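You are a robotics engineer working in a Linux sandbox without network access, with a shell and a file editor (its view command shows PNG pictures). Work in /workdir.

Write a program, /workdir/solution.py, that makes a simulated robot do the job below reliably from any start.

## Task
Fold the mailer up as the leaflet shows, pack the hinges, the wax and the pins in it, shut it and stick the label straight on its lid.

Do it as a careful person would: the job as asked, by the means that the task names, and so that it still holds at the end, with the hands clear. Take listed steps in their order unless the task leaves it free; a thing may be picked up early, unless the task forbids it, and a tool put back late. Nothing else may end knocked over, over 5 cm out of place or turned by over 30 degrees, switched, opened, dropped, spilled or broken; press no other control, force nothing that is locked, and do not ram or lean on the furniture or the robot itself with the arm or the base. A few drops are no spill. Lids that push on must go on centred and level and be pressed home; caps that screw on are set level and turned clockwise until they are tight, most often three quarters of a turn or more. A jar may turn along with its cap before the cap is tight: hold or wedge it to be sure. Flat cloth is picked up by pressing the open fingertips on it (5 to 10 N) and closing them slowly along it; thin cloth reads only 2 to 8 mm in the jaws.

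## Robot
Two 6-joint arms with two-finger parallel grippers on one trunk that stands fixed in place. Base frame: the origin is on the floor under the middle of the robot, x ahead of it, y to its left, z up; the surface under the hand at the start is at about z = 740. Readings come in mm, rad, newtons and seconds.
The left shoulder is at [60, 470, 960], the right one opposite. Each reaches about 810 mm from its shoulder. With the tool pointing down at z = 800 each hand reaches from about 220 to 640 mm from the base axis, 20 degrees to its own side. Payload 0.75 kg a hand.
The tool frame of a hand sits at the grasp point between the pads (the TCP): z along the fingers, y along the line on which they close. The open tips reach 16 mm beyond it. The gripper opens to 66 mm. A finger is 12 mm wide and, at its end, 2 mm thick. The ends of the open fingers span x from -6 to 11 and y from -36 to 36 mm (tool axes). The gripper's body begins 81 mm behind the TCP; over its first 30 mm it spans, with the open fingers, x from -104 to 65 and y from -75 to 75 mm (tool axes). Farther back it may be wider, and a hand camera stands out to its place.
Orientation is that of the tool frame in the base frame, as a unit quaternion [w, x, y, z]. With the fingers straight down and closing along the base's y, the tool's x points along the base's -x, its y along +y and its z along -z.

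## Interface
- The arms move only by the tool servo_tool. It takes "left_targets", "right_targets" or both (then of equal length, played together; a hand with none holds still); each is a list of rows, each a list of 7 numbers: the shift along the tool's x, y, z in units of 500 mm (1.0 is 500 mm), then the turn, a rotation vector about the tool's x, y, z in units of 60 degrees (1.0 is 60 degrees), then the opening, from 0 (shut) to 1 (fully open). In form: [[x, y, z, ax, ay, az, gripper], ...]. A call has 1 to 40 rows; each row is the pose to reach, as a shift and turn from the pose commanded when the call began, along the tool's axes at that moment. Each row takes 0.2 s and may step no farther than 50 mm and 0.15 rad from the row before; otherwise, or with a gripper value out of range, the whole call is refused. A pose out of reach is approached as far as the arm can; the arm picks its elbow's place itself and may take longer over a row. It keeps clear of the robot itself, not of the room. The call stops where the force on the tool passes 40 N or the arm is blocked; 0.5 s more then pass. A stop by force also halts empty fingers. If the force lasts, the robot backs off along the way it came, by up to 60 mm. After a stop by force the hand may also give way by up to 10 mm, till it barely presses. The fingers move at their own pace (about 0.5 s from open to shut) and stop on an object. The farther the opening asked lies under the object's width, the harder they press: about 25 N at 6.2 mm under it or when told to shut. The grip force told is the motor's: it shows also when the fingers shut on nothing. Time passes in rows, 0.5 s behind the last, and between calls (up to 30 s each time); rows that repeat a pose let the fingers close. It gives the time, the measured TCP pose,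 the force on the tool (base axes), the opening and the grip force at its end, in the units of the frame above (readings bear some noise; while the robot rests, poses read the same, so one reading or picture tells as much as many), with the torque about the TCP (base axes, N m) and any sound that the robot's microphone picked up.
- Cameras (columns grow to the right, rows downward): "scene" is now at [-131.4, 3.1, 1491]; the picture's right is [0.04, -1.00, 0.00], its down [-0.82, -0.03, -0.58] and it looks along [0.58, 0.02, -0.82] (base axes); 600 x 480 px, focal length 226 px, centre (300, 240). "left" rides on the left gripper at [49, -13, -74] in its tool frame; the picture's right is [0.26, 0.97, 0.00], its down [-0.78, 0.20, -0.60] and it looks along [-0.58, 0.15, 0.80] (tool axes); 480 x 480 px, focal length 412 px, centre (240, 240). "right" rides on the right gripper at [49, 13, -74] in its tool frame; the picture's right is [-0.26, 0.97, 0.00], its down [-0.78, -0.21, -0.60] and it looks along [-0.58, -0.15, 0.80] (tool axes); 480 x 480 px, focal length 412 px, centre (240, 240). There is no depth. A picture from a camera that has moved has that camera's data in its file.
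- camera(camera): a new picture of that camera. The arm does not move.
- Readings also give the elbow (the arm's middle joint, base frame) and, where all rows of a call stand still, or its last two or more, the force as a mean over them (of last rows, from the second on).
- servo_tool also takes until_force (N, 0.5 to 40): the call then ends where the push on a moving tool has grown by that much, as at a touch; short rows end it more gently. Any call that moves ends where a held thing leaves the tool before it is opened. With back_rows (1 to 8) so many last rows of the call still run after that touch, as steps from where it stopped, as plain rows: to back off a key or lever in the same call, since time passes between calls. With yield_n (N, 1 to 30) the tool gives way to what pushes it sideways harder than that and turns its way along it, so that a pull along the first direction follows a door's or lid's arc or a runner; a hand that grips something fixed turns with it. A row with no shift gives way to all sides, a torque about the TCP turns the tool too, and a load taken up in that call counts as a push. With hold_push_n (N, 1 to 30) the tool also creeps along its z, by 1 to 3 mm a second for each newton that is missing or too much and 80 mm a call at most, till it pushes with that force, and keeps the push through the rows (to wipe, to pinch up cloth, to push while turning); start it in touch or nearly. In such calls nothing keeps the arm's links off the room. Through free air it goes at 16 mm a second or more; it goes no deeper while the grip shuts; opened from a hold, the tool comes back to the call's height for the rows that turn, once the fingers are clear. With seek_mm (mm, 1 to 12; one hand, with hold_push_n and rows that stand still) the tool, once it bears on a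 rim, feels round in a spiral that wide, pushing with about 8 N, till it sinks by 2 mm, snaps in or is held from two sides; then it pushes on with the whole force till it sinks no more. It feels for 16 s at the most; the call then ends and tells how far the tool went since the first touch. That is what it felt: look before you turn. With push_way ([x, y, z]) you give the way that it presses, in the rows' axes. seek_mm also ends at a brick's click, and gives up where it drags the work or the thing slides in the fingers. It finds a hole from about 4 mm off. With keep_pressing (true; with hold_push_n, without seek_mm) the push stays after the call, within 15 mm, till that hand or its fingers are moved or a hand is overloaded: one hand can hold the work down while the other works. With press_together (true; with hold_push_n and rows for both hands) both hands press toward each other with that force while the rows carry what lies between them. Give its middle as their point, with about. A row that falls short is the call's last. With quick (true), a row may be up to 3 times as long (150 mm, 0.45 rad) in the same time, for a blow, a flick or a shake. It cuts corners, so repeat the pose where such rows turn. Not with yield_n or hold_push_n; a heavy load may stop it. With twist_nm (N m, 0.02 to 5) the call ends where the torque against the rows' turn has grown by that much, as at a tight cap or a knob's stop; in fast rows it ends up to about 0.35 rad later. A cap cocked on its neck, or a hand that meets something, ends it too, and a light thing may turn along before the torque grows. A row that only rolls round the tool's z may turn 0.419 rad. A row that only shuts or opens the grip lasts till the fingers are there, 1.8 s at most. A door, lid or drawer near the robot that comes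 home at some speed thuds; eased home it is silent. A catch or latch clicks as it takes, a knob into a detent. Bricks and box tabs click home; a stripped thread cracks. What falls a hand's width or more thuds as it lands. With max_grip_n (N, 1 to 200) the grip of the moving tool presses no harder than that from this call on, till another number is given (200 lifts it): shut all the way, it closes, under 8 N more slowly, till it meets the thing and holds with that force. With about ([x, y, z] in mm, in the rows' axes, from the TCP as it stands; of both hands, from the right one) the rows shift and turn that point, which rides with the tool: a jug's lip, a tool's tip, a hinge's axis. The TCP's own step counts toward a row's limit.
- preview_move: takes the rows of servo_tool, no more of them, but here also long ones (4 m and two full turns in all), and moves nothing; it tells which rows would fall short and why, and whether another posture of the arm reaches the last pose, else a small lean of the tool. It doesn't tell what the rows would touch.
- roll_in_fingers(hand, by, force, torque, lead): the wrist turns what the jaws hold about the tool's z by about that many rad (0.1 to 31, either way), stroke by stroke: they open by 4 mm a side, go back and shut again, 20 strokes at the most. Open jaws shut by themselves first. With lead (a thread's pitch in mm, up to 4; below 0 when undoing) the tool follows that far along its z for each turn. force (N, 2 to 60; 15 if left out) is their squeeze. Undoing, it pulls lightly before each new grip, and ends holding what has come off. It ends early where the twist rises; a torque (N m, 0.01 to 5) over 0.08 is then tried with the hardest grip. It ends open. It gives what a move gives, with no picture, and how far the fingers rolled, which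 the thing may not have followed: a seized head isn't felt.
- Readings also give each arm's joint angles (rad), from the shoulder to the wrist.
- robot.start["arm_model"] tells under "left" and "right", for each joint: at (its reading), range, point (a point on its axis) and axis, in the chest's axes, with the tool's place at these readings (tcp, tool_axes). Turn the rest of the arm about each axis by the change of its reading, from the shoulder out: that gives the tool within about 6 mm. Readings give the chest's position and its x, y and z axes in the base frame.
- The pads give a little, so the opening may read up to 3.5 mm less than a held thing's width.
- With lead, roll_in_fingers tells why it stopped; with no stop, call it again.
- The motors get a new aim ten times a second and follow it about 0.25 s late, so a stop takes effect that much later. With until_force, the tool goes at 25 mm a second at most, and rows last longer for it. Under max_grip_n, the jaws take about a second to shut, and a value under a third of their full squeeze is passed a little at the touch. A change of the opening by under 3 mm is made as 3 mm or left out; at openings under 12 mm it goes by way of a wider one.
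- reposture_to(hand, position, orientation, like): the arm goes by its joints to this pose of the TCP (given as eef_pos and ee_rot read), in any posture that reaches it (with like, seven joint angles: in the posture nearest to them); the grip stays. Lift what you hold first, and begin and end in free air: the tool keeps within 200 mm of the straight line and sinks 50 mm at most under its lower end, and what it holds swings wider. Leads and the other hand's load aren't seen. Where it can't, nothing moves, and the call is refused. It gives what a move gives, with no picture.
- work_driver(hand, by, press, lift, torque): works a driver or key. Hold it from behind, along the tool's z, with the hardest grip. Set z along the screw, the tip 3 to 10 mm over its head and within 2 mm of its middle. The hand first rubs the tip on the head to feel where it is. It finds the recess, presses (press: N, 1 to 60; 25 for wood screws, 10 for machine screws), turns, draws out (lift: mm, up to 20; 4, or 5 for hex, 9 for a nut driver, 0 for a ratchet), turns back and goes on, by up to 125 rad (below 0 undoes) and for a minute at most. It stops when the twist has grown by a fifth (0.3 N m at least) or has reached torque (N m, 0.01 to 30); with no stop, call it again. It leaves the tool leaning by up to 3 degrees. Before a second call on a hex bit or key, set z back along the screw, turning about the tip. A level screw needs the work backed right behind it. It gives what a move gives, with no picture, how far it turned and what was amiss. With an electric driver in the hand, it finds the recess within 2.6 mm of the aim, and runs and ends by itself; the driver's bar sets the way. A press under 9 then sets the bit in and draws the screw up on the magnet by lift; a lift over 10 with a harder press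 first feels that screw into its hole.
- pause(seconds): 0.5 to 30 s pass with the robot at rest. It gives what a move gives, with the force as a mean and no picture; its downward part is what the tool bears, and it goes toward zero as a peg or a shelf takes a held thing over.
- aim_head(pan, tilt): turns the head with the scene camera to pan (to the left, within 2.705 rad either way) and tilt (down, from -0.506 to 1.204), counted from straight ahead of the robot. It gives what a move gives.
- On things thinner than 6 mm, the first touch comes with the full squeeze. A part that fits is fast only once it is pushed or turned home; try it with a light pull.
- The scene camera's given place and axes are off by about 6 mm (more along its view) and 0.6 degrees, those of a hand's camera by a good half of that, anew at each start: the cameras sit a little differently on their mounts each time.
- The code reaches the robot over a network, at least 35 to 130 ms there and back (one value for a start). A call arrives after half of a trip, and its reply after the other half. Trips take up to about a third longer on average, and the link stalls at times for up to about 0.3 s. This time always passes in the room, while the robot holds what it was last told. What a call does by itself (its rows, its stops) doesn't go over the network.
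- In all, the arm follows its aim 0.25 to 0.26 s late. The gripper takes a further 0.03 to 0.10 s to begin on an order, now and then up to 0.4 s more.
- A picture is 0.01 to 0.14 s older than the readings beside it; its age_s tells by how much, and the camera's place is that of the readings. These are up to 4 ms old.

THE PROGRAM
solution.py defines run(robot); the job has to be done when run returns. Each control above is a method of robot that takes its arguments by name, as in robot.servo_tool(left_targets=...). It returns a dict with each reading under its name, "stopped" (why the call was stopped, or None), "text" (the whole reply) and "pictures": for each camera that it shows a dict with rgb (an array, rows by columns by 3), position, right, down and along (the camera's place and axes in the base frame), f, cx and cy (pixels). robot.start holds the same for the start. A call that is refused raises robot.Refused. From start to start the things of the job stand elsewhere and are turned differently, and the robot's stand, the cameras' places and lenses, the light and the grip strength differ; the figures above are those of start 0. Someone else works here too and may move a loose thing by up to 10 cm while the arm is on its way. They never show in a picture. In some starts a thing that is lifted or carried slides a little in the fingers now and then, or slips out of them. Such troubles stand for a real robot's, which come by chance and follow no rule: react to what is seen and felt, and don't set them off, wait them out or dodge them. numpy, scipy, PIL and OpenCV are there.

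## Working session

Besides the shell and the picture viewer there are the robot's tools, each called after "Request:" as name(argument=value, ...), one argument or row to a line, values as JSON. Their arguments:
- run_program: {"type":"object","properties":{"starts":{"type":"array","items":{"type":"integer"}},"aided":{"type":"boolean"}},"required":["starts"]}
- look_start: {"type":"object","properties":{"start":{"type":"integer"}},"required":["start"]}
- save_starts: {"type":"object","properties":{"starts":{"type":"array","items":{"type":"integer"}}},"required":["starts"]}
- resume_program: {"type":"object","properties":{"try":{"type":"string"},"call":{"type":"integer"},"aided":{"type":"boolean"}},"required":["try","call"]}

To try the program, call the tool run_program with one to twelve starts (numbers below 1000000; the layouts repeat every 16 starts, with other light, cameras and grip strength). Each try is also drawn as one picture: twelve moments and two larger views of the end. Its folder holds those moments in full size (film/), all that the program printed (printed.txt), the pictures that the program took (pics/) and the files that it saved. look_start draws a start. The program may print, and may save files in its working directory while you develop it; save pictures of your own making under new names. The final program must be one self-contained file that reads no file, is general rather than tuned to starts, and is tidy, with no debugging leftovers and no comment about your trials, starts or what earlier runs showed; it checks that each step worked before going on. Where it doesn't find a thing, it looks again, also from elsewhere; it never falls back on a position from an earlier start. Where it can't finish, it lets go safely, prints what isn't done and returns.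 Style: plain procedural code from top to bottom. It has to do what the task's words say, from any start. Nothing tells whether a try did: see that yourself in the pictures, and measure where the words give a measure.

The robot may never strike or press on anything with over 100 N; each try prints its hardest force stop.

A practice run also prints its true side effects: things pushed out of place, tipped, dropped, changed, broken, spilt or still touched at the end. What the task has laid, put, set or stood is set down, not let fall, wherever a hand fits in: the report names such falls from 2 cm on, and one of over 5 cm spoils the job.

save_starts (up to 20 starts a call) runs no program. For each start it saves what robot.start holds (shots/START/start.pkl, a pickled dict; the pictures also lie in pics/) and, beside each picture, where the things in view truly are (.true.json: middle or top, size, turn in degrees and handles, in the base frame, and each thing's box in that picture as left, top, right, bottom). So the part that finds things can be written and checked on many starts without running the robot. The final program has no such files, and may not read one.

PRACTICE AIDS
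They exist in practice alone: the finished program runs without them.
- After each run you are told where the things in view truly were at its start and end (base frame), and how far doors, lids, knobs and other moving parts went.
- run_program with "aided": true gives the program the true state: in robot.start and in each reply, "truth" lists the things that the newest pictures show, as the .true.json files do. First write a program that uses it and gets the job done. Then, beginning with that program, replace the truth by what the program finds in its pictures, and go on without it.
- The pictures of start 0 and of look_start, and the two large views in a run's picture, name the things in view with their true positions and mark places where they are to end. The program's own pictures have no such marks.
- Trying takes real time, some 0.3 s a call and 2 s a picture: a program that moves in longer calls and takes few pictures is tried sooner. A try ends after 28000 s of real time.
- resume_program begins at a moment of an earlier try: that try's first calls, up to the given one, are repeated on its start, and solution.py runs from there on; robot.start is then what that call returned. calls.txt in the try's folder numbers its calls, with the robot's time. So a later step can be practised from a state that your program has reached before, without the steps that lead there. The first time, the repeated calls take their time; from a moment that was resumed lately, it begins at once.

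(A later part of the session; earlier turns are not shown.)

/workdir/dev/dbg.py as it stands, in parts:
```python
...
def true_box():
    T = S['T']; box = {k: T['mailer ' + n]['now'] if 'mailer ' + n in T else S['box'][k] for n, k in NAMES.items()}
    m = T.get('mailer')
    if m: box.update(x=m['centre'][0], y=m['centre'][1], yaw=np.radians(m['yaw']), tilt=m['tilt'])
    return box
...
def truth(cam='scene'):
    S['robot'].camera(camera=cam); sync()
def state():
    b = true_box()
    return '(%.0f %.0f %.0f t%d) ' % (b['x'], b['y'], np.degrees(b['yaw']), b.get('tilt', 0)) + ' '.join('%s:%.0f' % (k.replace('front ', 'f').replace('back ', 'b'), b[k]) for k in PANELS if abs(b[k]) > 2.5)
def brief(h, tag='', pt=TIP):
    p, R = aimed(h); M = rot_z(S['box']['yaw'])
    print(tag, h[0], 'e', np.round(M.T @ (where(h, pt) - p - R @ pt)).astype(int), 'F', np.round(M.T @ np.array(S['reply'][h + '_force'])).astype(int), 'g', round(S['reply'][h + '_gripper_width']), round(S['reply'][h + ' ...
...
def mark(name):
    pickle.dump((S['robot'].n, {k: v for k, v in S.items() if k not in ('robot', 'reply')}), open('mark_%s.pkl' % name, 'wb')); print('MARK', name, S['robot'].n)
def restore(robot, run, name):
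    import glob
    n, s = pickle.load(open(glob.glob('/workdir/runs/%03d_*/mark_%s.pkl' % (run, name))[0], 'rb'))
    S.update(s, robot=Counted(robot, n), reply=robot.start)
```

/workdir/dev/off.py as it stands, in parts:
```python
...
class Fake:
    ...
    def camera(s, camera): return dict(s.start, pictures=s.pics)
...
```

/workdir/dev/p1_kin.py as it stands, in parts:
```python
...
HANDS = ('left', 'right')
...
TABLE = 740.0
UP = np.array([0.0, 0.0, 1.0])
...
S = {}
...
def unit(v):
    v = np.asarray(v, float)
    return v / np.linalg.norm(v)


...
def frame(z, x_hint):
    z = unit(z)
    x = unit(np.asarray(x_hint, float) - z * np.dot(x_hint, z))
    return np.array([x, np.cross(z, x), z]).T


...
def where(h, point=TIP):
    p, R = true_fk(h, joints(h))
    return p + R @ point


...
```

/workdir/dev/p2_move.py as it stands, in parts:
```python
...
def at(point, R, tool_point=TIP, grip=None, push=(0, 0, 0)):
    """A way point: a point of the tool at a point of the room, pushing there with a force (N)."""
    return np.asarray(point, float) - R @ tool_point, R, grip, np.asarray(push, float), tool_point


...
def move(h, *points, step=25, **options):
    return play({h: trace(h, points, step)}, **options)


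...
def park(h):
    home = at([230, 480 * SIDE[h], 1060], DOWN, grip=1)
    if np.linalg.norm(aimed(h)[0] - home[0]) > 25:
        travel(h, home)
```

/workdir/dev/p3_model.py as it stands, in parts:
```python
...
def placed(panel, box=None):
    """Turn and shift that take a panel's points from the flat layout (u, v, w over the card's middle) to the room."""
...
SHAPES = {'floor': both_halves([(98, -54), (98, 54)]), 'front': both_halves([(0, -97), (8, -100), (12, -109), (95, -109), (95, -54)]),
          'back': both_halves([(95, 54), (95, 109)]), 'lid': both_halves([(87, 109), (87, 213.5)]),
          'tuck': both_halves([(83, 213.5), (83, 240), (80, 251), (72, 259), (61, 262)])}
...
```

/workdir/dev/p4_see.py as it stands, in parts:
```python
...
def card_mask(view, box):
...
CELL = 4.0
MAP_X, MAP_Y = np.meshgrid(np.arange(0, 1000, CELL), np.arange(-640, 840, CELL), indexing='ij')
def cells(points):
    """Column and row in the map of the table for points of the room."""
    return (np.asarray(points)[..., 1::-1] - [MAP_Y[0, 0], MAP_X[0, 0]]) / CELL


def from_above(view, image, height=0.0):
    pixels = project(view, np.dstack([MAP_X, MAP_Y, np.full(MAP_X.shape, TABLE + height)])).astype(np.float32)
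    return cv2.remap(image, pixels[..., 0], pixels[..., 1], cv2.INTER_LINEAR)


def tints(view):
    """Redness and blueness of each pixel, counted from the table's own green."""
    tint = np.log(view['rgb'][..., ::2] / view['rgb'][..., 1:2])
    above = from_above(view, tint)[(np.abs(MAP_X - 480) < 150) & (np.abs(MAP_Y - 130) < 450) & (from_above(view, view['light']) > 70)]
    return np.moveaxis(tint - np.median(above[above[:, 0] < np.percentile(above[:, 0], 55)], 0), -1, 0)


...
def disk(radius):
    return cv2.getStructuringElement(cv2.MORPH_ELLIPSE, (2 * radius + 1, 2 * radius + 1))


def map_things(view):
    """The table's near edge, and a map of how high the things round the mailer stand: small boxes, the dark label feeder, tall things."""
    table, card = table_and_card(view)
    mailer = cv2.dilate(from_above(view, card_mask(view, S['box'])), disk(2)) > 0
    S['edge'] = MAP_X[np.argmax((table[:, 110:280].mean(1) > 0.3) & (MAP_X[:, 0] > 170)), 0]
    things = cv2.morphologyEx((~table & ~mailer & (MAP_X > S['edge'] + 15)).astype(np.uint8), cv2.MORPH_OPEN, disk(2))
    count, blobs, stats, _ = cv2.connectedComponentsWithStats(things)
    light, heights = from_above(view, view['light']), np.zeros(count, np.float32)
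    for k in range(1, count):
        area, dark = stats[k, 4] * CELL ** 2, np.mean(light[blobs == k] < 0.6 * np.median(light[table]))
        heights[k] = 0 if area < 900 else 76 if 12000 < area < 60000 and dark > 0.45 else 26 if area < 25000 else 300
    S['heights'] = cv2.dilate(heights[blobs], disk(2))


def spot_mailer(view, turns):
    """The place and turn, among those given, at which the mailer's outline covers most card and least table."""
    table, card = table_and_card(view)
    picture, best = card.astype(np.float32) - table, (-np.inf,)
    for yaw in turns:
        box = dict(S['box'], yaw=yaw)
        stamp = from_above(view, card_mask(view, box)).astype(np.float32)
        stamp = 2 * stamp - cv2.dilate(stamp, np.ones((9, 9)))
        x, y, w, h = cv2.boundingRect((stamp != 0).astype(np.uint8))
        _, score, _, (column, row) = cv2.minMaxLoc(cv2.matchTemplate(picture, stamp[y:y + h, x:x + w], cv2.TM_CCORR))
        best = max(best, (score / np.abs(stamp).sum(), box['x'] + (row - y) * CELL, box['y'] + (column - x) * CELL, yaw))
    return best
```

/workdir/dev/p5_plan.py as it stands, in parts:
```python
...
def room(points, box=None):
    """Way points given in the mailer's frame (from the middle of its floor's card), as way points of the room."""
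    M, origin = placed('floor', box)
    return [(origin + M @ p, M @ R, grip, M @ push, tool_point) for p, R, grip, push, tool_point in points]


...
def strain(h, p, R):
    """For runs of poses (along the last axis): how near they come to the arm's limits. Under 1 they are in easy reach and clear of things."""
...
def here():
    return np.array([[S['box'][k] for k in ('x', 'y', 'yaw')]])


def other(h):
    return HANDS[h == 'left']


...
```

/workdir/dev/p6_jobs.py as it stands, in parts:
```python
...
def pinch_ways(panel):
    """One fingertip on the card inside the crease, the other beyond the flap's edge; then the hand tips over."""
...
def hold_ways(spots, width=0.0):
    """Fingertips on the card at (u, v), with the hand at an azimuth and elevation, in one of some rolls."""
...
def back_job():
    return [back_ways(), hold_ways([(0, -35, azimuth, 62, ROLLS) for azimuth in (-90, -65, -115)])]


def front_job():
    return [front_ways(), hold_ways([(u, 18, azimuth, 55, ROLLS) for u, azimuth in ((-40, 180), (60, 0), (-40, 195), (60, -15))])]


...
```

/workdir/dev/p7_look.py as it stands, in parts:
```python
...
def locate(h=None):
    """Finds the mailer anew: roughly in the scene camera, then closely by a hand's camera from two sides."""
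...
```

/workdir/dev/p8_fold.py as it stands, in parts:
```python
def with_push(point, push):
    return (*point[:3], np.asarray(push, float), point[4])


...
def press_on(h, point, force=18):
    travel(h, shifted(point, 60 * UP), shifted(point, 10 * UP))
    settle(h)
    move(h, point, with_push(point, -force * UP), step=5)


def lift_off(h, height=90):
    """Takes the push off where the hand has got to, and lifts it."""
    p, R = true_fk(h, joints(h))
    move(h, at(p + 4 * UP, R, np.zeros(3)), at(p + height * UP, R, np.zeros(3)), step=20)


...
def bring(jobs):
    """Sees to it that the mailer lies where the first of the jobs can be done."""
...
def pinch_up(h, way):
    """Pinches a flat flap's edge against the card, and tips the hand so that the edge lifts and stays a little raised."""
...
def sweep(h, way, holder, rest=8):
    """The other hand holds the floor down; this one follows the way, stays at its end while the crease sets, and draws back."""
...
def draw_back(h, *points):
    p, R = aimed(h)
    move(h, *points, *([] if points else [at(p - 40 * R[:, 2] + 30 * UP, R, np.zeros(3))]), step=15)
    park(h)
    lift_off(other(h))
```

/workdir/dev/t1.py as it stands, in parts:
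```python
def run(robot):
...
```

```bash
cd /workdir; cat dev/p7_look.py dev/p8_fold.py dev/dbg.py dev/t1.py dev/off.py dev/mk.sh; cat runs/030_start7/printed.txt | tail -40; ls runs/030_start7/pics | head -80
```

```text
def viewpoints(h, targets, distances, lowest):
    """Reachable poses of a hand, clear of everything, from which its camera looks at one of the targets; with their joint angles."""
    draw, (offset, axes) = S['dice'].uniform, S['mount'][h]
    R = np.array([lean(draw(-180, 180), draw(48, 90), draw(-180, 180)) for _ in range(1500)])
    along = R @ axes[:, 2]
    p = np.array(targets)[S['dice'].integers(len(targets), size=len(R))] - along * draw(*distances, (len(R), 1)) - R @ offset
    body = p[:, None] + np.vstack([BODY, TIP]) @ R.swapaxes(1, 2)
    card = rims(S['box'])[0][::4]
    clear = np.linalg.norm(body[:, ::3, None] - card, axis=-1).min((1, 2)) > 55
    good = clear & (along[:, 2] < -np.sin(np.radians(lowest))) & (strain(h, p[:, None], R[:, None]) < 0.75) & (body[..., 2].min(1) > TABLE + 95) & (p[:, 1] * SIDE[h] > -170)
    return p[good], R[good], ik(h, p[good], R[good])


def look_from(h, p, R):
    travel(h, at(p, R, np.zeros(3), 1), height=None)
    return look(h)


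def calibrate(h, count):
    """Looks at the flat blank from many postures, and learns from that where the hand and its camera really are."""
    p, R, q = viewpoints(h, [spot('floor', u, v) for u in (-60, 0, 60) for v in (-20, 50, 120)], (230, 300), 48)
    if len(p) < count:
        raise Failed('the %s hand cannot get a good look at the mailer' % h)
    weighted, chosen = q * [2, 2, 2, 1.2, 1.5, 0.6], [int(np.argmin(R[:, 2] @ S['mount'][h][1][:, 2]))]
    while len(chosen) < count:
        chosen.append(int(np.linalg.norm(weighted[:, None] - weighted[chosen], axis=-1).min(1).argmax()))
    k, known = chosen[0], sum(fit['name'] == h for place in S['places'] for fit in place['fits'])
    while chosen:
        k = min(chosen, key=lambda i: np.abs(q[i] - q[k]).max())
        chosen.remove(k)
        view = look_from(h, p[k], R[k])
        box = S['box'] if known > 2 else dict(S['box'], **dict(zip(('x', 'y', 'yaw'), spot_mailer(view, S['box']['yaw'] + np.radians(np.arange(-12, 13, 3)))[1:])))
        fit = fit_view(view, box, (25, 15, 8, 4, 3, 3))
        print(h, 'view', fit and (fit['good'], round(fit['share'], 2)))
        if fit and fit['good'] > 60 and fit['share'] > 0.5:
            S['places'][-1]['fits'].append(fit)
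            known += 1
            if known in (1, 2, 4, 7) or not chosen:
                adjust(True)
    print('cal', adjust(True), np.degrees(S['cal'][h][:6]), S['cal'][h][6:9], S['cal'][h][12:15])


def locate(h=None):
    """Finds the mailer anew: roughly in the scene camera, then closely by a hand's camera from two sides."""
    box = S['box']
    h = h or HANDS[int(box['y'] < 0)]
    park(other(h))
    p, R, q = viewpoints(h, [spot('floor', 0, -10)], (270, 380), 58)
    new_place()
    cost = np.abs(q - S['aim'][h]).max(1)
    for _ in range(4):
        k = cost.argmin()
        cost += 4 * np.exp(-(np.linalg.norm(p - p[k], axis=1) / 90) ** 2)
        view = look_from(h, p[k], R[k])
        if not S['places'][-1]['fits']:
            score, box['x'], box['y'], box['yaw'] = spot_mailer(view, box['yaw'] + np.radians(np.arange(-24, 25, 3)))
        sync()
        fit = fit_view(view, box, (14, 8, 4, 3, 3))
        if fit and fit['good'] > 50 and fit['share'] > 0.4:
            S['places'][-1]['fits'].append(fit)
            rms = adjust(False)
            print('seen %.1f %.1f %.1f' % (box['x'], box['y'], np.degrees(box['yaw'])), fit['good'], round(fit['share'], 2), round(rms, 2), state())
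            if len(S['places'][-1]['fits']) == 2:
                return
    raise Failed('the mailer cannot be seen well enough')


def with_push(point, push):
    return (*point[:3], np.asarray(push, float), point[4])


def with_grip(point, width):
    return (*point[:2], width / 66, *point[3:])


def shifted(point, shift):
    return (point[0] + shift, *point[1:])


def press_on(h, point, force=18):
    travel(h, shifted(point, 60 * UP), shifted(point, 10 * UP))
    settle(h)
    move(h, point, with_push(point, -force * UP), step=5)


def lift_off(h, height=90):
    """Takes the push off where the hand has got to, and lifts it."""
    p, R = true_fk(h, joints(h))
    move(h, at(p + 4 * UP, R, np.zeros(3)), at(p + height * UP, R, np.zeros(3)), step=20)


def slide(path):
    """Two fingertips press on the floor and slide the mailer along the path, taking a new hold where the arm runs out."""
    path = np.vstack([here(), path[1:]])
    while len(path) > 1:
        best = (0,)
        for h in HANDS:
            for way in hold_ways([(u, -8, -90, 80, (0, 180)) for u in (-28, 0, 28)], 66):
                points = [room(way, dict(S['box'], x=x, y=y, yaw=yaw))[0] for x, y, yaw in path]
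                p, R = np.array([point[0] for point in points]), np.array([point[1] for point in points])
                strains = [strain(h, p[:n + 1], R[:n + 1]) for n in range(len(path))]
                n = sum(s < 0.97 for s in strains)
                best = max(best, (n, -strains[n - 1], h, points[:n]), key=lambda option: option[:2])
        if best[0] < 2:
            raise Failed('no hand can slide the mailer on')
        n, _, h, points = best
        park(other(h))
        press_on(h, points[0], 22)
        pulls = [b[0] - a[0] for a, b in zip(points, points[1:])]
        move(h, *[with_push(point, 5 * pull / max(np.linalg.norm(pull), 8) - 22 * UP) for point, pull in zip(points[1:], pulls)], step=9)
        brief(h, 'slid %d/%d' % (n, len(path)))
        lift_off(h)
        S['box'].update(zip(('x', 'y', 'yaw'), path[n - 1]))
        locate(h)
        path = np.vstack([here(), path[n:]])


def bring(jobs):
    """Sees to it that the mailer lies where the first of the jobs can be done."""
    for _ in range(5):
        if job_strain(jobs[0], here())[0] < 0.93:
            return choose(jobs[0])
        for h in HANDS:
            park(h)
        map_things(look('scene'))
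        path = route(jobs)
        print('route', len(path), path[-1] * [1, 1, 57.3])
        slide(path)
    raise Failed('the mailer could not be brought to a place for the next step')


def pinch_up(h, way):
    """Pinches a flat flap's edge against the card, and tips the hand so that the edge lifts and stays a little raised."""
    (p, R0, _, _, tip), (_, R1, _, _, _) = room(way)
    foot, spin = p + R0 @ tip, logm(R0.T @ R1) / 41

    def tipped(degrees, width, grip, force):
        return at(foot, R0 @ expm(spin * degrees), tip * [1, width / 66, 1], grip / 66, -force * UP)

    park(other(h))
    travel(h, shifted(tipped(0, 66, 66, 0), 8 * UP))
    settle(h)
    move(h, tipped(0, 66, 66, 0), tipped(0, 66, 66, 18), step=4, max_grip_n=8)
    for _ in range(4):
        move(h, tipped(0, 63, 53, 18))
        if S['reply'][h + '_gripper_force'] > 6:
            break
    w = S['reply'][h + '_gripper_width'] + 1.5
    move(h, *[tipped(a, w, w - 7, 18) for a in (1, 2, 3, 4, 6, 9, 13)], tipped(23, w - 1, w - 7, 15), tipped(41, w - 2, w - 7, 11))
    wait(6)
    brief(h, 'pinch')
    move(h, tipped(24, w, w - 7, 11), tipped(24, 66, 66, 11))
    lift_off(h, 60)


def sweep(h, way, holder, rest=8):
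    """The other hand holds the floor down; this one follows the way, stays at its end while the crease sets, and draws back."""
    points = room(way)
    park(h)
    press_on(other(h), room(holder)[0])
    travel(h, shifted(points[0], 15 * UP), points[0])
    settle(h)
    for k, p in enumerate(points[1:]):
        move(h, p, step=9); brief(h, k, p[4])
    settle(h); brief(h, 'end')
    wait(rest)
    truth(); print(state())
    return points


def draw_back(h, *points):
    p, R = aimed(h)
    move(h, *points, *([] if points else [at(p - 40 * R[:, 2] + 30 * UP, R, np.zeros(3))]), step=15)
    park(h)
    lift_off(other(h))


import pickle
np.set_printoptions(precision=1, suppress=True, linewidth=200)
NAMES = {'front wall': 'front', 'back wall': 'back', 'lid': 'lid', 'tuck flap': 'tuck'}
for a_, b_ in (('left ', '-'), ('right ', '+')):
    NAMES.update({a_ + k: v + b_ for k, v in {'front ear': 'front ear', 'back ear': 'back ear', 'outer wall': 'outer', 'wall top': 'top', 'inner wall': 'inner', 'lid wing': 'wing'}.items()})
def note(reply):
    S.setdefault('T', {}).update({t['name']: t for t in reply.get('truth', [])})
def true_box():
    T = S['T']; box = {k: T['mailer ' + n]['now'] if 'mailer ' + n in T else S['box'][k] for n, k in NAMES.items()}
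    m = T.get('mailer')
    if m: box.update(x=m['centre'][0], y=m['centre'][1], yaw=np.radians(m['yaw']), tilt=m['tilt'])
    return box
def sync():
    S['box'].update({k: v for k, v in true_box().items() if k in PANELS})
def truth(cam='scene'):
    S['robot'].camera(camera=cam); sync()
def state():
    b = true_box()
    return '(%.0f %.0f %.0f t%d) ' % (b['x'], b['y'], np.degrees(b['yaw']), b.get('tilt', 0)) + ' '.join('%s:%.0f' % (k.replace('front ', 'f').replace('back ', 'b'), b[k]) for k in PANELS if abs(b[k]) > 2.5)
def brief(h, tag='', pt=TIP):
    p, R = aimed(h); M = rot_z(S['box']['yaw'])
    print(tag, h[0], 'e', np.round(M.T @ (where(h, pt) - p - R @ pt)).astype(int), 'F', np.round(M.T @ np.array(S['reply'][h + '_force'])).astype(int), 'g', round(S['reply'][h + '_gripper_width']), round(S['reply'][h + '_gripper_force']), state())
class Counted:
    def __init__(self, robot, n): self.robot, self.n, self.start, self.Refused = robot, n, robot.start, robot.Refused
    def __getattr__(self, name):
        def call(**k):
            self.n += 1
            r = getattr(self.robot, name)(**k)
            note(r)
            snd = [x for x in r['text'].split('\n') if 'sound' in x or 'click' in x or 'heard' in x]
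            if snd: print('SOUND', snd, r.get('sound'))
            return r
        return call
def mark(name):
    pickle.dump((S['robot'].n, {k: v for k, v in S.items() if k not in ('robot', 'reply')}), open('mark_%s.pkl' % name, 'wb')); print('MARK', name, S['robot'].n)
def restore(robot, run, name):
    import glob
    n, s = pickle.load(open(glob.glob('/workdir/runs/%03d_*/mark_%s.pkl' % (run, name))[0], 'rb'))
    S.update(s, robot=Counted(robot, n), reply=robot.start)
def run(robot):
    begin(Counted(robot, 0)); note(robot.start)
    box = S['box'] = dict({k: 0.0 for k in PANELS}, x=420., y=100., yaw=0.)
    park('right'); park('left')
    view = look('scene')
    _, box['x'], box['y'], box['yaw'] = spot_mailer(view, np.radians(np.arange(-180, 180, 4)))
    new_place(); S['places'][-1]['fits'].append(fit_view(view, box, (4, 3, 2))); adjust(False)
    map_things(view)
    for h in HANDS:
        calibrate(h, 14); park(h)
    print(here() * [1, 1, 57.3], state())
    mark('cal')
    order = ['inner-', 'inner+', 'front', 'tuck']
    for i, k in enumerate(order):
        pinch_up(*bring([[pinch_ways(x)] for x in order[i:]] + [back_job()]))
        truth(); print(k, state()); locate()
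    h, way, holder = bring([back_job(), front_job()])
    mark('back')
    sweep(h, way, holder); draw_back(h); truth(); print(state())
import pickle, sys, time, json, glob
exec(open('/workdir/solution.py').read())
from PIL import Image
class Fake:
    Refused = Exception
    def __init__(s, n): s.start = pickle.load(open(f'/workdir/shots/{n}/start.pkl', 'rb')); s.pics = s.start['pictures']
    def camera(s, camera): return dict(s.start, pictures=s.pics)
def true_things(n): return {t['name']: t for c in ('left', 'right', 'scene') for t in json.load(open(f'/workdir/shots/{n}/pics/000_{c}.true.json'))['things']}
def fake_heights(n):
    begin(Fake(n)); T = S['T'] = true_things(n); m = T['mailer']
    S['box'] = dict({k: 0.0 for k in PANELS}, x=m['centre'][0], y=m['centre'][1], yaw=np.radians(m['yaw']))
    view = look('scene'); map_things(view); H = np.zeros(MAP_X.shape, np.float32)
    def put(c, size, yaw, h):
        P = np.array([(a * size[0] / 2, b * size[1] / 2, 0) for a, b in ((1, 1), (1, -1), (-1, -1), (-1, 1))]) @ rot_z(np.radians(yaw)).T + [c[0], c[1], 0]
        cv2.fillPoly(H, [np.round(cells(P)).astype(np.int32)], h)
    table, card = table_and_card(view)
    for k in ('hinges', 'wax', 'pins'): put(T[k]['centre'], T[k]['size'], T[k]['yaw'], T[k]['size'][2])
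    L = T['label']; d = rot_z(np.radians(L['yaw']))[:, 1]
    put(L['centre'] + 48 * d, (120, 118), L['yaw'], 76); put(L['centre'], (90, 70), L['yaw'], 76)
    white = cv2.morphologyEx(((from_above(view, view['light']) > 140) & ~table & ~card & (MAP_X > 560) & (H == 0)).astype(np.uint8), cv2.MORPH_OPEN, np.ones((3, 3)))
    k, lab, st, _ = cv2.connectedComponentsWithStats(white)
    for i in range(1, k):
        if st[i, 4] > 600:
            hull = cv2.convexHull(np.argwhere(lab == i)[:, ::-1].astype(np.int32)); cv2.fillPoly(H, [hull], 300)
            x0 = MAP_X[lab == i].min()
            if x0 < 800: H[(MAP_X > x0 + 10) & (MAP_Y > -50) & (MAP_Y < 300)] = 300
    S['heights'] = cv2.dilate(H, disk(2))
    return view
def draw(im, box, col):
    for k, sh in SHAPES.items():
        R, p = placed(k, box); cv2.polylines(im, [np.round(cells(np.c_[sh, np.zeros(len(sh))] @ R.T + p)).astype(np.int32)], True, col, 1)
def montage(tiles, cols=4, name='m.png'):
    while len(tiles) % cols: tiles.append(0 * tiles[0])
    Image.fromarray(np.vstack([np.hstack(tiles[i:i + cols]) for i in range(0, len(tiles), cols)])).save('/workdir/' + name)
cd /workdir/dev; cat p[0-9]*_*.py dbg.py ${1:-t1.py} > ../solution.py
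left view (np.int64(220), np.float64(0.78))
left view (np.int64(247), np.float64(0.73))
left view (np.int64(127), np.float64(0.71))
left view (np.int64(105), np.float64(0.73))
left view (np.int64(166), np.float64(0.61))
left view (np.int64(96), np.float64(0.63))
left view (np.int64(123), np.float64(0.77))
left view (np.int64(76), np.float64(0.54))
left view (np.int64(125), np.float64(0.57))
cal 0.4723965690552823 [ 1.3  0.1 -0.1 -4.2 -0.1 -1.2] [-2.6 -0.1 -1.5] [-3.  -1.8 -2.1]
right view None
right view (np.int64(158), np.float64(0.77))
right view (np.int64(152), np.float64(0.83))
right view (np.int64(119), np.float64(0.92))
right view (np.int64(64), np.float64(0.54))
right view (np.int64(209), np.float64(0.81))
right view (np.int64(160), np.float64(0.65))
right view (np.int64(160), np.float64(0.77))
right view (np.int64(173), np.float64(0.72))
right view (np.int64(113), np.float64(0.53))
right view (np.int64(151), np.float64(0.62))
right view (np.int64(99), np.float64(0.65))
right view (np.int64(97), np.float64(0.74))
right view (np.int64(191), np.float64(0.76))
cal 0.5050822248468101 [ 0.3  0.7  0.1 -0.5 -1.3  1.2] [-1.6  2.6 -0.4] [-1.8 -2.1  2.9]
[[ 366.8   30.9 -107.1]] (365 29 -107 t0) 
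MARK cal 64
pinch l e [-1 -1 -1] F [-6 -6 19] g 58 4 (365 29 -107 t0) top-:10 inner-:34
inner- (364 28 -107 t0) inner-:16
Traceback (most recent call last):
  File "solution.py", line 972, in run
    truth(); print(k, state()); locate()
                                ~~~~~~^^
  File "solution.py", line 805, in locate
    raise Failed('the mailer cannot be seen well enough')
<run_path>.Failed: the mailer cannot be seen well enough
000_left.json
000_left.png
000_right.json
000_right.png
000_scene.json
000_scene.png
005_scene.json
005_scene.png
009_left.json
009_left.png
012_left.json
012_left.png
014_left.json
014_left.png
017_left.json
017_left.png
020_left.json
020_left.png
022_left.json
022_left.png
025_left.json
025_left.png
027_left.json
027_left.png
030_left.json
030_left.png
033_left.json
033_left.png
036_left.json
036_left.png
038_left.json
038_left.png
041_left.json
041_left.png
043_left.json
043_left.png
050_right.json
050_right.png
053_right.json
053_right.png
055_right.json
055_right.png
058_right.json
058_right.png
060_right.json
060_right.png
063_right.json
063_right.png
065_right.json
065_right.png
068_right.json
068_right.png
070_right.json
070_right.png
073_right.json
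073_right.png
075_right.json
075_right.png
078_right.json
078_right.png
080_right.json
080_right.png
083_right.json
083_right.png
097_scene.json
097_scene.png
099_left.json
099_left.png
101_left.json
101_left.png
104_left.json
104_left.png
106_left.json
106_left.png
```

```bash
cd /workdir; cat dev/mont.py; python3 -c "
from PIL import Image
import numpy as np
fs=['009_left','050_right','099_left','101_left','104_left','106_left']
t=[np.array(Image.open('runs/030_start7/pics/%s.png'%f).convert('RGB')) for f in fs]
Image.fromarray(np.vstack([np.hstack(t[:3]),np.hstack(t[3:])])).save('m.png')"
```

```text
import sys
from PIL import Image, ImageDraw
import glob, os
# mont.py out cols scale flip files...
out=sys.argv[1]; cols=int(sys.argv[2]); sc=float(sys.argv[3]); flip=int(sys.argv[4]); fs=sys.argv[5:]
ims=[Image.open(f).convert('RGB') for f in fs]
ims=[im.rotate(180) if flip and 'scene' not in f else im for im,f in zip(ims,fs)]
ims=[im.resize((int(im.width*sc),int(im.height*sc)),Image.LANCZOS) for im in ims]
w=max(i.width for i in ims); h=max(i.height for i in ims)
W=Image.new('RGB',(w*cols,h*((len(ims)+cols-1)//cols)))
for i,im in enumerate(ims):
    d=ImageDraw.Draw(im); d.rectangle((0,0,90,12),fill=(0,0,0)); d.text((2,1),os.path.basename(fs[i])[:-4],fill=(255,255,0))
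    W.paste(im,((i%cols)*w,(i//cols)*h))
W.save(out)
```

View /workdir/m.png

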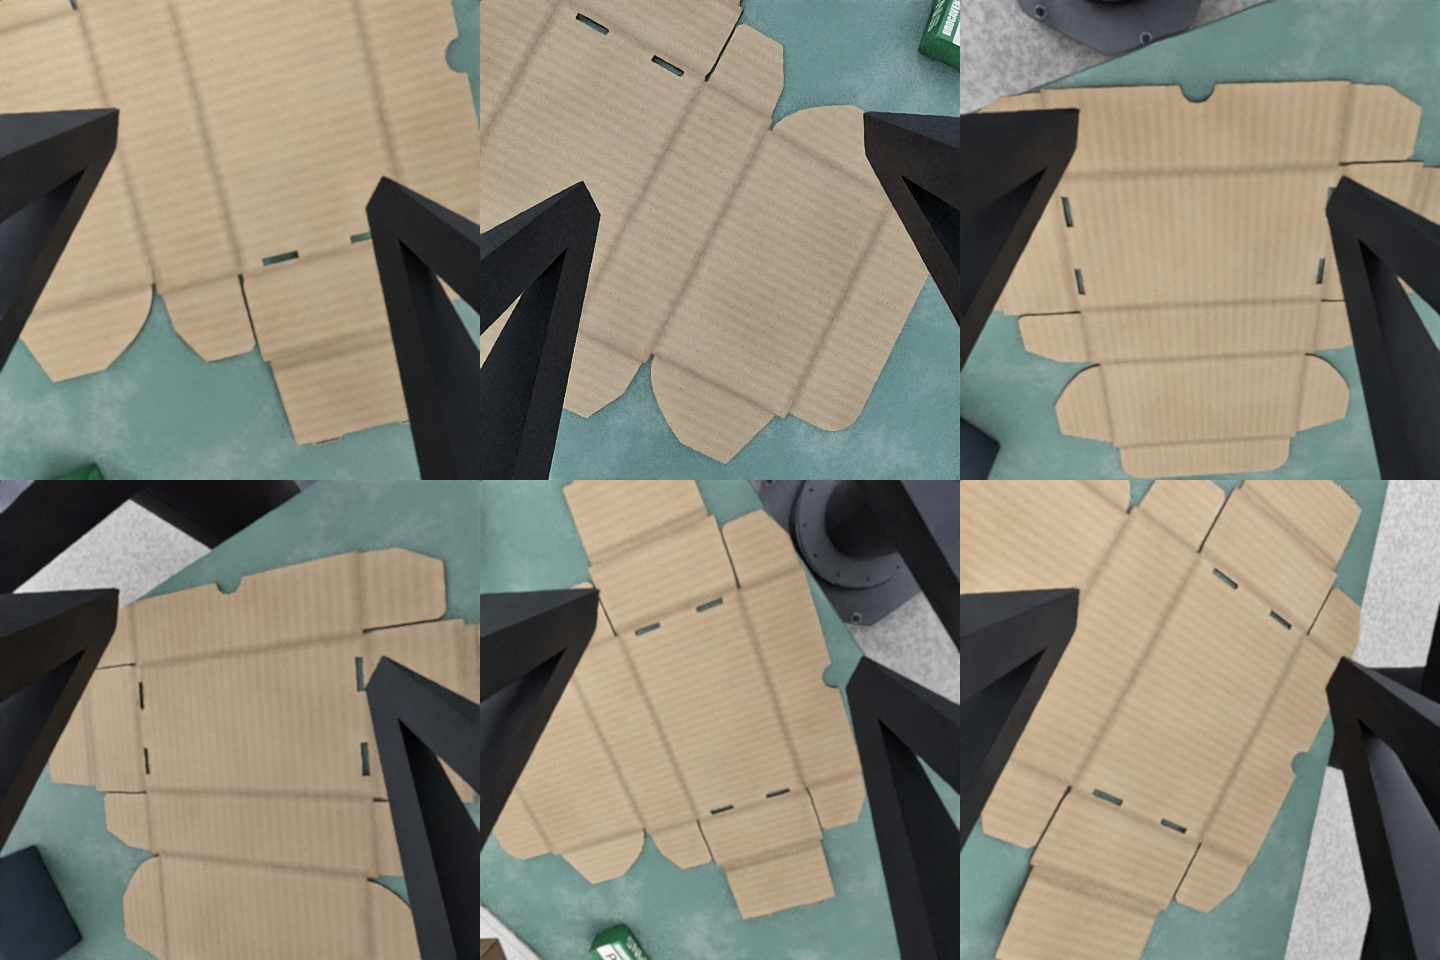

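```bash
cd /workdir; python3 - <<'E'
import re
s=open('dev/p4_see.py').read()
s=s.replace("""    return np.moveaxis(tint - np.median(above[above[:, 0] < np.percentile(above[:, 0], 55)], 0), -1, 0)
""","""    green = above[above[:, 0] < -0.08]
    return np.moveaxis(tint - (np.median(green, 0) if len(green) > 50 else [-0.23, -0.05]), -1, 0)
""")
s=s.replace("""def spot_mailer(view, turns):""","""def shadow(view, box):
    \"\"\"The map of the table that the mailer hides from the camera.\"\"\"
    mask, eye = np.zeros(MAP_X.shape, np.uint8), view['eye']
    for panel, shape in SHAPES.items():
        R, p = placed(panel, box)
        rays = np.c_[shape, np.zeros(len(shape))] @ R.T + p - eye
        cv2.fillPoly(mask, [np.round(cells(eye + rays * (TABLE - eye[2]) / np.minimum(rays[:, 2:], -30)) * 16).astype(np.int32)], 1, shift=4)
    return mask


def spot_mailer(view, turns):""")
s=s.replace("stamp = from_above(view, card_mask(view, box)).astype(np.float32)","stamp = shadow(view, box).astype(np.float32)")
s=s.replace("mailer = cv2.dilate(from_above(view, card_mask(view, S['box'])), disk(2)) > 0","mailer = cv2.dilate(shadow(view, S['box']), disk(2)) > 0")
s=s.replace("""        _, score, _, (column, row) = cv2.minMaxLoc(cv2.matchTemplate(picture, stamp[y:y + h, x:x + w], cv2.TM_CCORR))
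        best = max(best, (score / np.abs(stamp).sum(), box['x'] + (row - y) * CELL, box['y'] + (column - x) * CELL, yaw))
""","""        scores = cv2.matchTemplate(picture, stamp[y:y + h, x:x + w], cv2.TM_CCORR)
        row, column = (np.indices(scores.shape) - [[[y]], [[x]]]) * CELL
        k = np.unravel_index(np.where(np.hypot(row, column) < within, scores, -np.inf).argmax(), scores.shape)
        best = max(best, (scores[k] / np.abs(stamp).sum(), box['x'] + row[k], box['y'] + column[k], yaw))
""")
s=s.replace("def spot_mailer(view, turns):","def spot_mailer(view, turns, within=130):")
open('dev/p4_see.py','w').write(s)
s=open('dev/t1.py').read()
s=s.replace("np.radians(np.arange(-180, 180, 4)))","np.radians(np.arange(-180, 180, 4)), 400)")
open('dev/t0.py','w').write(s)
open('dev/t1.py','w').write('''def run(robot):
    restore(robot, 30, 'cal')
    order = ['inner-', 'inner+', 'front', 'tuck']
    for i, k in enumerate(order):
        pinch_up(*bring([[pinch_ways(x)] for x in order[i:]] + [back_job()]))
        truth(); print(k, state()); locate()
    mark('pinched')
    h, way, holder = bring([back_job(), front_job()])
    mark('back')
    sweep(h, way, holder); draw_back(h); truth(); print(state())
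''')
E
sh dev/mk.sh; cat runs/030_start7/calls.txt | sed -n 60,70p
```

```text
60 169.9 s servo_tool
61 170.0 s camera
62 178.3 s servo_tool
63 178.4 s camera
64 185.7 s servo_tool
65 192.7 s servo_tool
66 193.6 s servo_tool
67 194.4 s servo_tool
68 195.2 s servo_tool
69 197.2 s servo_tool
70 198.6 s servo_tool
```

Request:
resume_program(
  try="030_start7",
  call=64,
  aided=true,
)

```text
start 7: the program crashed; ended at 379 s after 70 calls; force stops 1, the hardest at 40 N; side effects: none; picture: runs/031_start7/film.png
truly, at the start (base frame, mm): mailer middle [365.0, 29.0, 741.0], turned -107.0 degrees; hinges middle [320.0, 397.0, 753.0], turned -41.0 degrees; mailer inside top [369.0, 28.0, 743.0], turned -107.0 degrees; wax middle [482.0, 465.0, 750.0], turned -83.0 degrees; pins middle [619.0, 186.0, 752.0], turned 80.0 degrees; label middle [417.0, -301.0, 815.0], turned -75.0 degrees; mailer left inner wall middle [420.0, 207.0, 741.0], turned to 0.0 degrees (shut 90.0, open 0.0); mailer left wall top middle [411.0, 179.0, 741.0], turned to 0.0 degrees (shut 90.0, open 0.0); mailer left front ear middle [324.0, 166.0, 741.0], turned to -0.0 degrees (shut 90.0, open 0.0); mailer left outer wall middle [402.0, 149.0, 741.0], turned to -0.0 degrees (shut 90.0, open 0.0); mailer right front ear middle [253.0, -61.0, 741.0], turned to -0.0 degrees (shut 90.0, open 0.0); mailer right outer wall middle [327.0, -92.0, 741.0], turned to -0.0 degrees (shut 90.0, open 0.0); mailer front wall middle [287.0, 53.0, 741.0], turned to 0.0 degrees (shut 90.0, open 0.0); mailer right wall top middle [318.0, -121.0, 741.0], turned to 0.0 degrees (shut 90.0, open 0.0); mailer left back ear middle [477.0, 118.0, 741.0], turned to 0.0 degrees (shut 90.0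, open 0.0); mailer right inner wall middle [309.0, -150.0, 741.0], turned to 0.0 degrees (shut 90.0, open 0.0)
truly, at the end (base frame, mm): mailer middle [374.0, 116.0, 741.0], turned -118.0 degrees; hinges middle [320.0, 397.0, 753.0], turned -41.0 degrees; mailer inside top [377.0, 115.0, 743.0], turned -118.0 degrees; pins middle [620.0, 185.0, 752.0], turned 81.0 degrees; label middle [417.0, -301.0, 815.0], turned -75.0 degrees; mailer right outer wall middle [315.0, 5.0, 742.0], turned to 0.1 degrees (shut 90.0, open 0.0); mailer right back ear middle [390.0, -26.0, 742.0], turned to 0.0 degrees (shut 90.0, open 0.0); mailer right wall top middle [301.0, -22.0, 742.0], turned to 0.2 degrees (shut 90.0, open 0.0); mailer right inner wall middle [287.0, -48.0, 750.0], turned to 18.6 degrees (shut 90.0, open 0.0); mailer right front ear middle [248.0, 49.0, 742.0], turned to 0.0 degrees (shut 90.0, open 0.0); mailer back wall middle [446.0, 78.0, 742.0], turned to 0.0 degrees (shut 90.0, open 0.0); mailer right lid wing middle [468.0, -54.0, 742.0], turned to 0.0 degrees (shut 90.0, open 0.0); mailer front wall middle [302.0, 154.0, 742.0], turned to 0.1 degrees (shut 90.0, open 0.0); mailer lid middle [517.0, 41.0, 742.0], turned to -0.0 degrees (shut 90.0, open 0.0); mailer left back ear middle [500.0, 184.0, 742.0], turned to 0.1 degrees (shut 90.0, open 0.0); mailer left outer wall middle [432.0, 228.0, 742.0], turned to 0.2 degrees (shut 90.0, open 0.0)
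truly, parts that move: mailer left inner wall turns from 90 (shut) to 0 (open) degrees: 0 at the start, 0 to 34.5 on the way, 16.1 at the end; mailer left wall top turns from 90 (shut) to 0 (open) degrees: 0 at the start, 0 to 12.5 on the way, 0.7 at the end; mailer left front ear turns from 90 (shut) to 0 (open) degrees: -0 at the start, -0 to 0.1 on the way, 0.1 at the end; mailer left outer wall turns from 90 (shut) to 0 (open) degrees: -0 at the start, -0.1 to 0.2 on the way, 0.2 at the end; mailer right front ear turns from 90 (shut) to 0 (open) degrees: -0 at the start, -0 to -0 on the way, 0 at the end; mailer right outer wall turns from 90 (shut) to 0 (open) degrees: -0 at the start, -0.1 to 0.1 on the way, 0.1 at the end; mailer front wall turns from 90 (shut) to 0 (open) degrees: 0 at the start, 0 to 0.1 on the way, 0.1 at the end; mailer right wall top turns from 90 (shut) to 0 (open) degrees: 0 at the start, 0 to 8.9 on the way, 0.2 at the end
pinch l e [ 0  0 -2] F [-4 -4 20] g 59 4 (365 29 -107 t0) top-:10 inner-:34
inner- (365 28 -107 t0) inner-:16
seen 366.2 30.3 -107.1 199 0.79 0.4 (365 28 -107 t0) inner-:16
seen 366.3 30.5 -107.1 135 0.57 0.35 (365 28 -107 t0) inner-:16
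pinch r e [-2 -1 -1] F [10 -3 18] g 56 6 (370 31 -108 t0) inner-:16 top+:6 inner+:38
inner+ (371 34 -109 t0) inner-:16 inner+:19
seen 372.5 36.3 -108.4 233 0.82 0.49 (371 34 -109 t0) inner-:16 inner+:19
seen 372.6 36.0 -108.4 252 0.75 0.47 (371 34 -109 t0) inner-:16 inner+:19
route 13 [350. 120. -45.]
slid 13/13 l e [-3 -2  0] F [ 8  3 14] g 66 0 (357 110 -107 t0) inner-:16 inner+:19
seen 357.6 116.1 -107.1 148 0.74 0.24 (357 114 -107 t0) inner-:16 inner+:19
seen 357.5 115.9 -107.1 250 0.71 0.23 (357 114 -107 t0) inner-:16 inner+:19
route 13 [380.   90.  157.5]
STOP stopped in row 27 (left hand): the force on the tool passed its limit at 40 N (the readings are from after the stop); the commanded pose is now the measured one []
slid 13/13 l e [0 0 0] F [0 1 4] g 66 0 (374 116 -118 t0) inner-:16 inner+:19
Traceback (most recent call last):
  File "solution.py", line 974, in run
    pinch_up(*bring([[pinch_ways(x)] for x in order[i:]] + [back_job()]))
              ~~~~~^^^^^^^^^^^^^^^^^^^^^^^^^^^^^^^^^^^^^^^^^^^^^^^^^^^^^
  File "solution.py", line 881, in bring
    slide(path)
    ~~~~~^^^^^^
  File "solution.py", line 867, in slide
    locate(h)
    ~~~~~~^^^
  File "solution.py", line 818, in locate
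    raise Failed('the mailer cannot be seen well enough')
<run_path>.Failed: the mailer cannot be seen well enough
```

```bash
cd /workdir; cat > dev/t1.py <<'E'
def run(robot):
    restore(robot, 30, 'cal')
    box = S['box']
    for (u, v, az, width), d in (((-125, 0, 0, 66), 40), ((-103, 168, 0, 56), -40), ((119, -80, 90, 34), 40), ((119, -80, 0, 34), -40), ((125, 0, 0, 66), 40), ((-119, -80, 90, 34), -40)):
        b = true_box(); box.update(x=b['x'] + 1.5, y=b['y'] + 2, yaw=b['yaw'])
        path = here() + np.linspace(0, 1, 7)[:, None] * [0, 0, np.radians(d)]
        best = (9,)
        for h in HANDS:
            for way in hold_ways([(u, v, az, 90, (0, 180))], width):
                points = [room(way, dict(S['box'], x=x, y=y, yaw=yaw))[0] for x, y, yaw in path]
                p, R = np.array([point[0] for point in points]), np.array([point[1] for point in points])
                best = min(best, (strain(h, p, R), h, points), key=lambda o: o[0])
        if best[0] > 1: print('no', best[0]); continue
        s, h, points = best
        park(other(h))
        press_on(h, points[0], 20); brief(h, 'pressed')
        pulls = [b[0] - a[0] for a, b in zip(points, points[1:])]
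        move(h, *[with_push(point, 6 * pull / max(np.linalg.norm(pull), 8) - 20 * UP) for point, pull in zip(points[1:], pulls)], step=9)
        brief(h, 'slid %.2f' % s)
        lift_off(h); park(h); truth(); print((u, v, az, width), 'wanted', path[-1] * [1, 1, 57.3], state())
E
sh dev/mk.sh
```

```text
(no output)
```

Request:
resume_program(
  try="030_start7",
  call=64,
  aided=true,
)

```text
start 7: the program ran to its end; ended at 239 s after 16 calls; force stops 0; side effects: none; picture: runs/032_start7/film.png
truly, at the start (base frame, mm): mailer middle [365.0, 29.0, 741.0], turned -107.0 degrees; hinges middle [320.0, 397.0, 753.0], turned -41.0 degrees; mailer inside top [369.0, 28.0, 743.0], turned -107.0 degrees; wax middle [482.0, 465.0, 750.0], turned -83.0 degrees; pins middle [619.0, 186.0, 752.0], turned 80.0 degrees; label middle [417.0, -301.0, 815.0], turned -75.0 degrees; mailer left inner wall middle [420.0, 207.0, 741.0], turned to 0.0 degrees (shut 90.0, open 0.0); mailer left wall top middle [411.0, 179.0, 741.0], turned to 0.0 degrees (shut 90.0, open 0.0); mailer left front ear middle [324.0, 166.0, 741.0], turned to -0.0 degrees (shut 90.0, open 0.0); mailer left outer wall middle [402.0, 149.0, 741.0], turned to -0.0 degrees (shut 90.0, open 0.0); mailer right front ear middle [253.0, -61.0, 741.0], turned to -0.0 degrees (shut 90.0, open 0.0); mailer right outer wall middle [327.0, -92.0, 741.0], turned to -0.0 degrees (shut 90.0, open 0.0); mailer front wall middle [287.0, 53.0, 741.0], turned to 0.0 degrees (shut 90.0, open 0.0); mailer right wall top middle [318.0, -121.0, 741.0], turned to 0.0 degrees (shut 90.0, open 0.0); mailer left back ear middle [477.0, 118.0, 741.0], turned to 0.0 degrees (shut 90.0, open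 0.0); mailer right inner wall middle [309.0, -150.0, 741.0], turned to 0.0 degrees (shut 90.0, open 0.0)
truly, at the end (base frame, mm): mailer middle [347.0, 44.0, 742.0], turned -62.0 degrees; hinges middle [320.0, 397.0, 753.0], turned -41.0 degrees; mailer inside top [350.0, 46.0, 743.0], turned -62.0 degrees; wax middle [482.0, 465.0, 750.0], turned -83.0 degrees; pins middle [619.0, 186.0, 752.0], turned 80.0 degrees; label middle [417.0, -301.0, 815.0], turned -75.0 degrees; label feeder middle [464.0, -288.0, 777.0], turned -75.0 degrees; mailer left inner wall middle [260.0, 210.0, 742.0], turned to -0.0 degrees (shut 90.0, open 0.0)
truly, parts that move: mailer left inner wall turns from 90 (shut) to 0 (open) degrees: 0 at the start, 0 to 0 on the way, -0 at the end; mailer left wall top turns from 90 (shut) to 0 (open) degrees: 0 at the start, 0 to 0.2 on the way, 0.2 at the end; mailer left front ear turns from 90 (shut) to 0 (open) degrees: -0 at the start, -0 to -0 on the way, 0 at the end; mailer left outer wall turns from 90 (shut) to 0 (open) degrees: -0 at the start, -0 to -0 on the way, -0 at the end; mailer right front ear turns from 90 (shut) to 0 (open) degrees: -0 at the start, -0 to 0.1 on the way, 0.1 at the end; mailer right outer wall turns from 90 (shut) to 0 (open) degrees: -0 at the start, -0 to -0 on the way, -0 at the end; mailer front wall turns from 90 (shut) to 0 (open) degrees: 0 at the start, 0 to 0 on the way, 0 at the end; mailer right wall top turns from 90 (shut) to 0 (open) degrees: 0 at the start, 0 to 0.2 on the way, 0.2 at the end
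pressed l e [ 0  0 -1] F [ 1  0 26] g 66 0 (365 29 -107 t0) 
slid 0.10 l e [ 6 -7  0] F [-1  8 13] g 66 0 (322 25 -85 t0) 
(-125, 0, 0, 66) wanted [366.5  31.  -67. ] (317 25 -84 t0) 
no 1.8488598466972177
no 9
no 9
pressed r e [-2  1 -1] F [-3  3 24] g 66 0 (317 25 -84 t0) 
slid 0.48 r e [-8 -5 -1] F [ 10 -14  28] g 66 0 (347 44 -63 t0) 
(125, 0, 0, 66) wanted [318.5  27.  -44. ] (347 44 -62 t0) 
no 9
```

```bash
cd /workdir; cat >> dev/p6_jobs.py <<'E'


def turning_holds(sense):
    """One fingertip pins an outer wall; the other stands on the table behind the inner wall's edge and pushes it round."""
    ways = []
    for sign in (-1, 1):
        pin = np.array([sign * 125, -sign * sense * 39, 1.5])
        across = unit([sign * 65, -sign * sense * 20, -3])
        for finger in (-1, 1):
            ways.append([at(pin, frame(-UP + across * across[2], np.cross(finger * across, -UP)), np.array([2, -34.0 * finger, 16]), 1)])
    return ways
E
cat > dev/t1.py <<'E'
def run(robot):
    restore(robot, 30, 'cal')
    box = S['box']
    for d in ([0, 0, 50], [0, 0, -50], [0, 60, 40], [30, -40, 40], [-20, 40, -60]):
        b = true_box(); box.update(x=b['x'] + 1.5, y=b['y'] + 2, yaw=b['yaw'])
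        path = here() + np.linspace(0, 1, 9)[:, None] * d * [1, 1, np.pi / 180]
        best = (9,)
        for h in HANDS:
            for way in turning_holds(np.sign(d[2])):
                points = [room(way, dict(S['box'], x=x, y=y, yaw=yaw))[0] for x, y, yaw in path]
                p, R = np.array([point[0] for point in points]), np.array([point[1] for point in points])
                best = min(best, (strain(h, p, R), h, points, way[0][0]), key=lambda o: o[0])
        if best[0] > 1: print('no', best[0]); continue
        s, h, points, tag = best
        park(other(h))
        press_on(h, points[0], 15); brief(h, 'pressed', points[0][4])
        pulls = [b[0] - a[0] for a, b in zip(points, points[1:])]
        move(h, *[with_push(point, 6 * pull / max(np.linalg.norm(pull), 8) - 15 * UP) for point, pull in zip(points[1:], pulls)], step=9)
        brief(h, 'slid %.2f' % s, points[0][4])
        lift_off(h); park(h); truth(); print(tag, 'wanted', path[-1] * [1, 1, 57.3], state())
E
sh dev/mk.sh
```

```text
(no output)
```

Request:
resume_program(
  try="030_start7",
  call=64,
  aided=true,
)

```text
start 7: the program ran to its end; ended at 287 s after 35 calls; force stops 0; side effects: none; picture: runs/033_start7/film.png
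truly, at the start (base frame, mm): mailer middle [365.0, 29.0, 741.0], turned -107.0 degrees; hinges middle [320.0, 397.0, 753.0], turned -41.0 degrees; mailer inside top [369.0, 28.0, 743.0], turned -107.0 degrees; wax middle [482.0, 465.0, 750.0], turned -83.0 degrees; pins middle [619.0, 186.0, 752.0], turned 80.0 degrees; label middle [417.0, -301.0, 815.0], turned -75.0 degrees; mailer left inner wall middle [420.0, 207.0, 741.0], turned to 0.0 degrees (shut 90.0, open 0.0); mailer left wall top middle [411.0, 179.0, 741.0], turned to 0.0 degrees (shut 90.0, open 0.0); mailer left front ear middle [324.0, 166.0, 741.0], turned to -0.0 degrees (shut 90.0, open 0.0); mailer left outer wall middle [402.0, 149.0, 741.0], turned to -0.0 degrees (shut 90.0, open 0.0); mailer right front ear middle [253.0, -61.0, 741.0], turned to -0.0 degrees (shut 90.0, open 0.0); mailer right outer wall middle [327.0, -92.0, 741.0], turned to -0.0 degrees (shut 90.0, open 0.0); mailer front wall middle [287.0, 53.0, 741.0], turned to 0.0 degrees (shut 90.0, open 0.0); mailer right wall top middle [318.0, -121.0, 741.0], turned to 0.0 degrees (shut 90.0, open 0.0); mailer left back ear middle [477.0, 118.0, 741.0], turned to 0.0 degrees (shut 90.0, open 0.0); mailer right inner wall middle [309.0, -150.0, 741.0], turned to 0.0 degrees (shut 90.0, open 0.0)
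truly, at the end (base frame, mm): mailer middle [364.0, 58.0, 742.0], turned -38.0 degrees; hinges middle [320.0, 397.0, 753.0], turned -41.0 degrees; mailer inside top [367.0, 62.0, 743.0], turned -38.0 degrees; wax middle [482.0, 465.0, 750.0], turned -83.0 degrees; pins middle [625.0, 192.0, 752.0], turned 79.0 degrees; label middle [417.0, -301.0, 815.0], turned -75.0 degrees; label feeder middle [464.0, -288.0, 777.0], turned -75.0 degrees; mailer left lid wing middle [381.0, 252.0, 742.0], turned to 0.0 degrees (shut 90.0, open 0.0)
truly, parts that move: mailer left inner wall turns from 90 (shut) to 0 (open) degrees: 0 at the start, -0.1 to 0.2 on the way, -0.1 at the end; mailer left wall top turns from 90 (shut) to 0 (open) degrees: 0 at the start, 0 to 0.2 on the way, 0.2 at the end; mailer left front ear turns from 90 (shut) to 0 (open) degrees: -0 at the start, -0 to -0 on the way, 0 at the end; mailer left outer wall turns from 90 (shut) to 0 (open) degrees: -0 at the start, -0 to -0 on the way, -0 at the end; mailer right front ear turns from 90 (shut) to 0 (open) degrees: -0 at the start, -0 to -0 on the way, 0 at the end; mailer right outer wall turns from 90 (shut) to 0 (open) degrees: -0 at the start, -0 to -0 on the way, -0 at the end; mailer front wall turns from 90 (shut) to 0 (open) degrees: 0 at the start, 0 to 0 on the way, 0 at the end; mailer right wall top turns from 90 (shut) to 0 (open) degrees: 0 at the start, 0 to 0.2 on the way, -0 at the end
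pressed l e [ 1  2 -1] F [ 2 -2 20] g 66 0 (365 29 -107 t0) 
slid 0.34 l e [  0 -12  -1] F [ 0  8 10] g 66 0 (345 29 -61 t0) 
[-157.6   51.1   16. ] wanted [366.5  31.  -57. ] (345 29 -60 t0) 
pressed r e [ 0 -1 -1] F [-1 -2 26] g 66 0 (345 29 -60 t0) 
slid 0.83 r e [ -4 -11  -1] F [ 2  8 11] g 66 0 (337 27 -110 t0) 
[157.6  51.1  16. ] wanted [ 346.5   31.  -110. ] (334 29 -112 t0) 
pressed l e [ 0  0 -1] F [ 2 -2 23] g 66 0 (334 29 -112 t0) 
slid 0.44 l e [-5 -9 -1] F [2 8 9] g 66 0 (321 96 -76 t0) 
[-157.6   51.1   16. ] wanted [335.5  91.  -72. ] (321 97 -75 t0) 
pressed r e [ 1  1 -1] F [-4  3 14] g 66 0 (321 97 -75 t0) 
slid 0.76 r e [ 5  8 -1] F [  2 -14  20] g 66 0 (364 59 -38 t0) 
[158.7 -47.3  16. ] wanted [352.5  59.  -35. ] (364 58 -38 t0) 
no 2.2386774849145374
```

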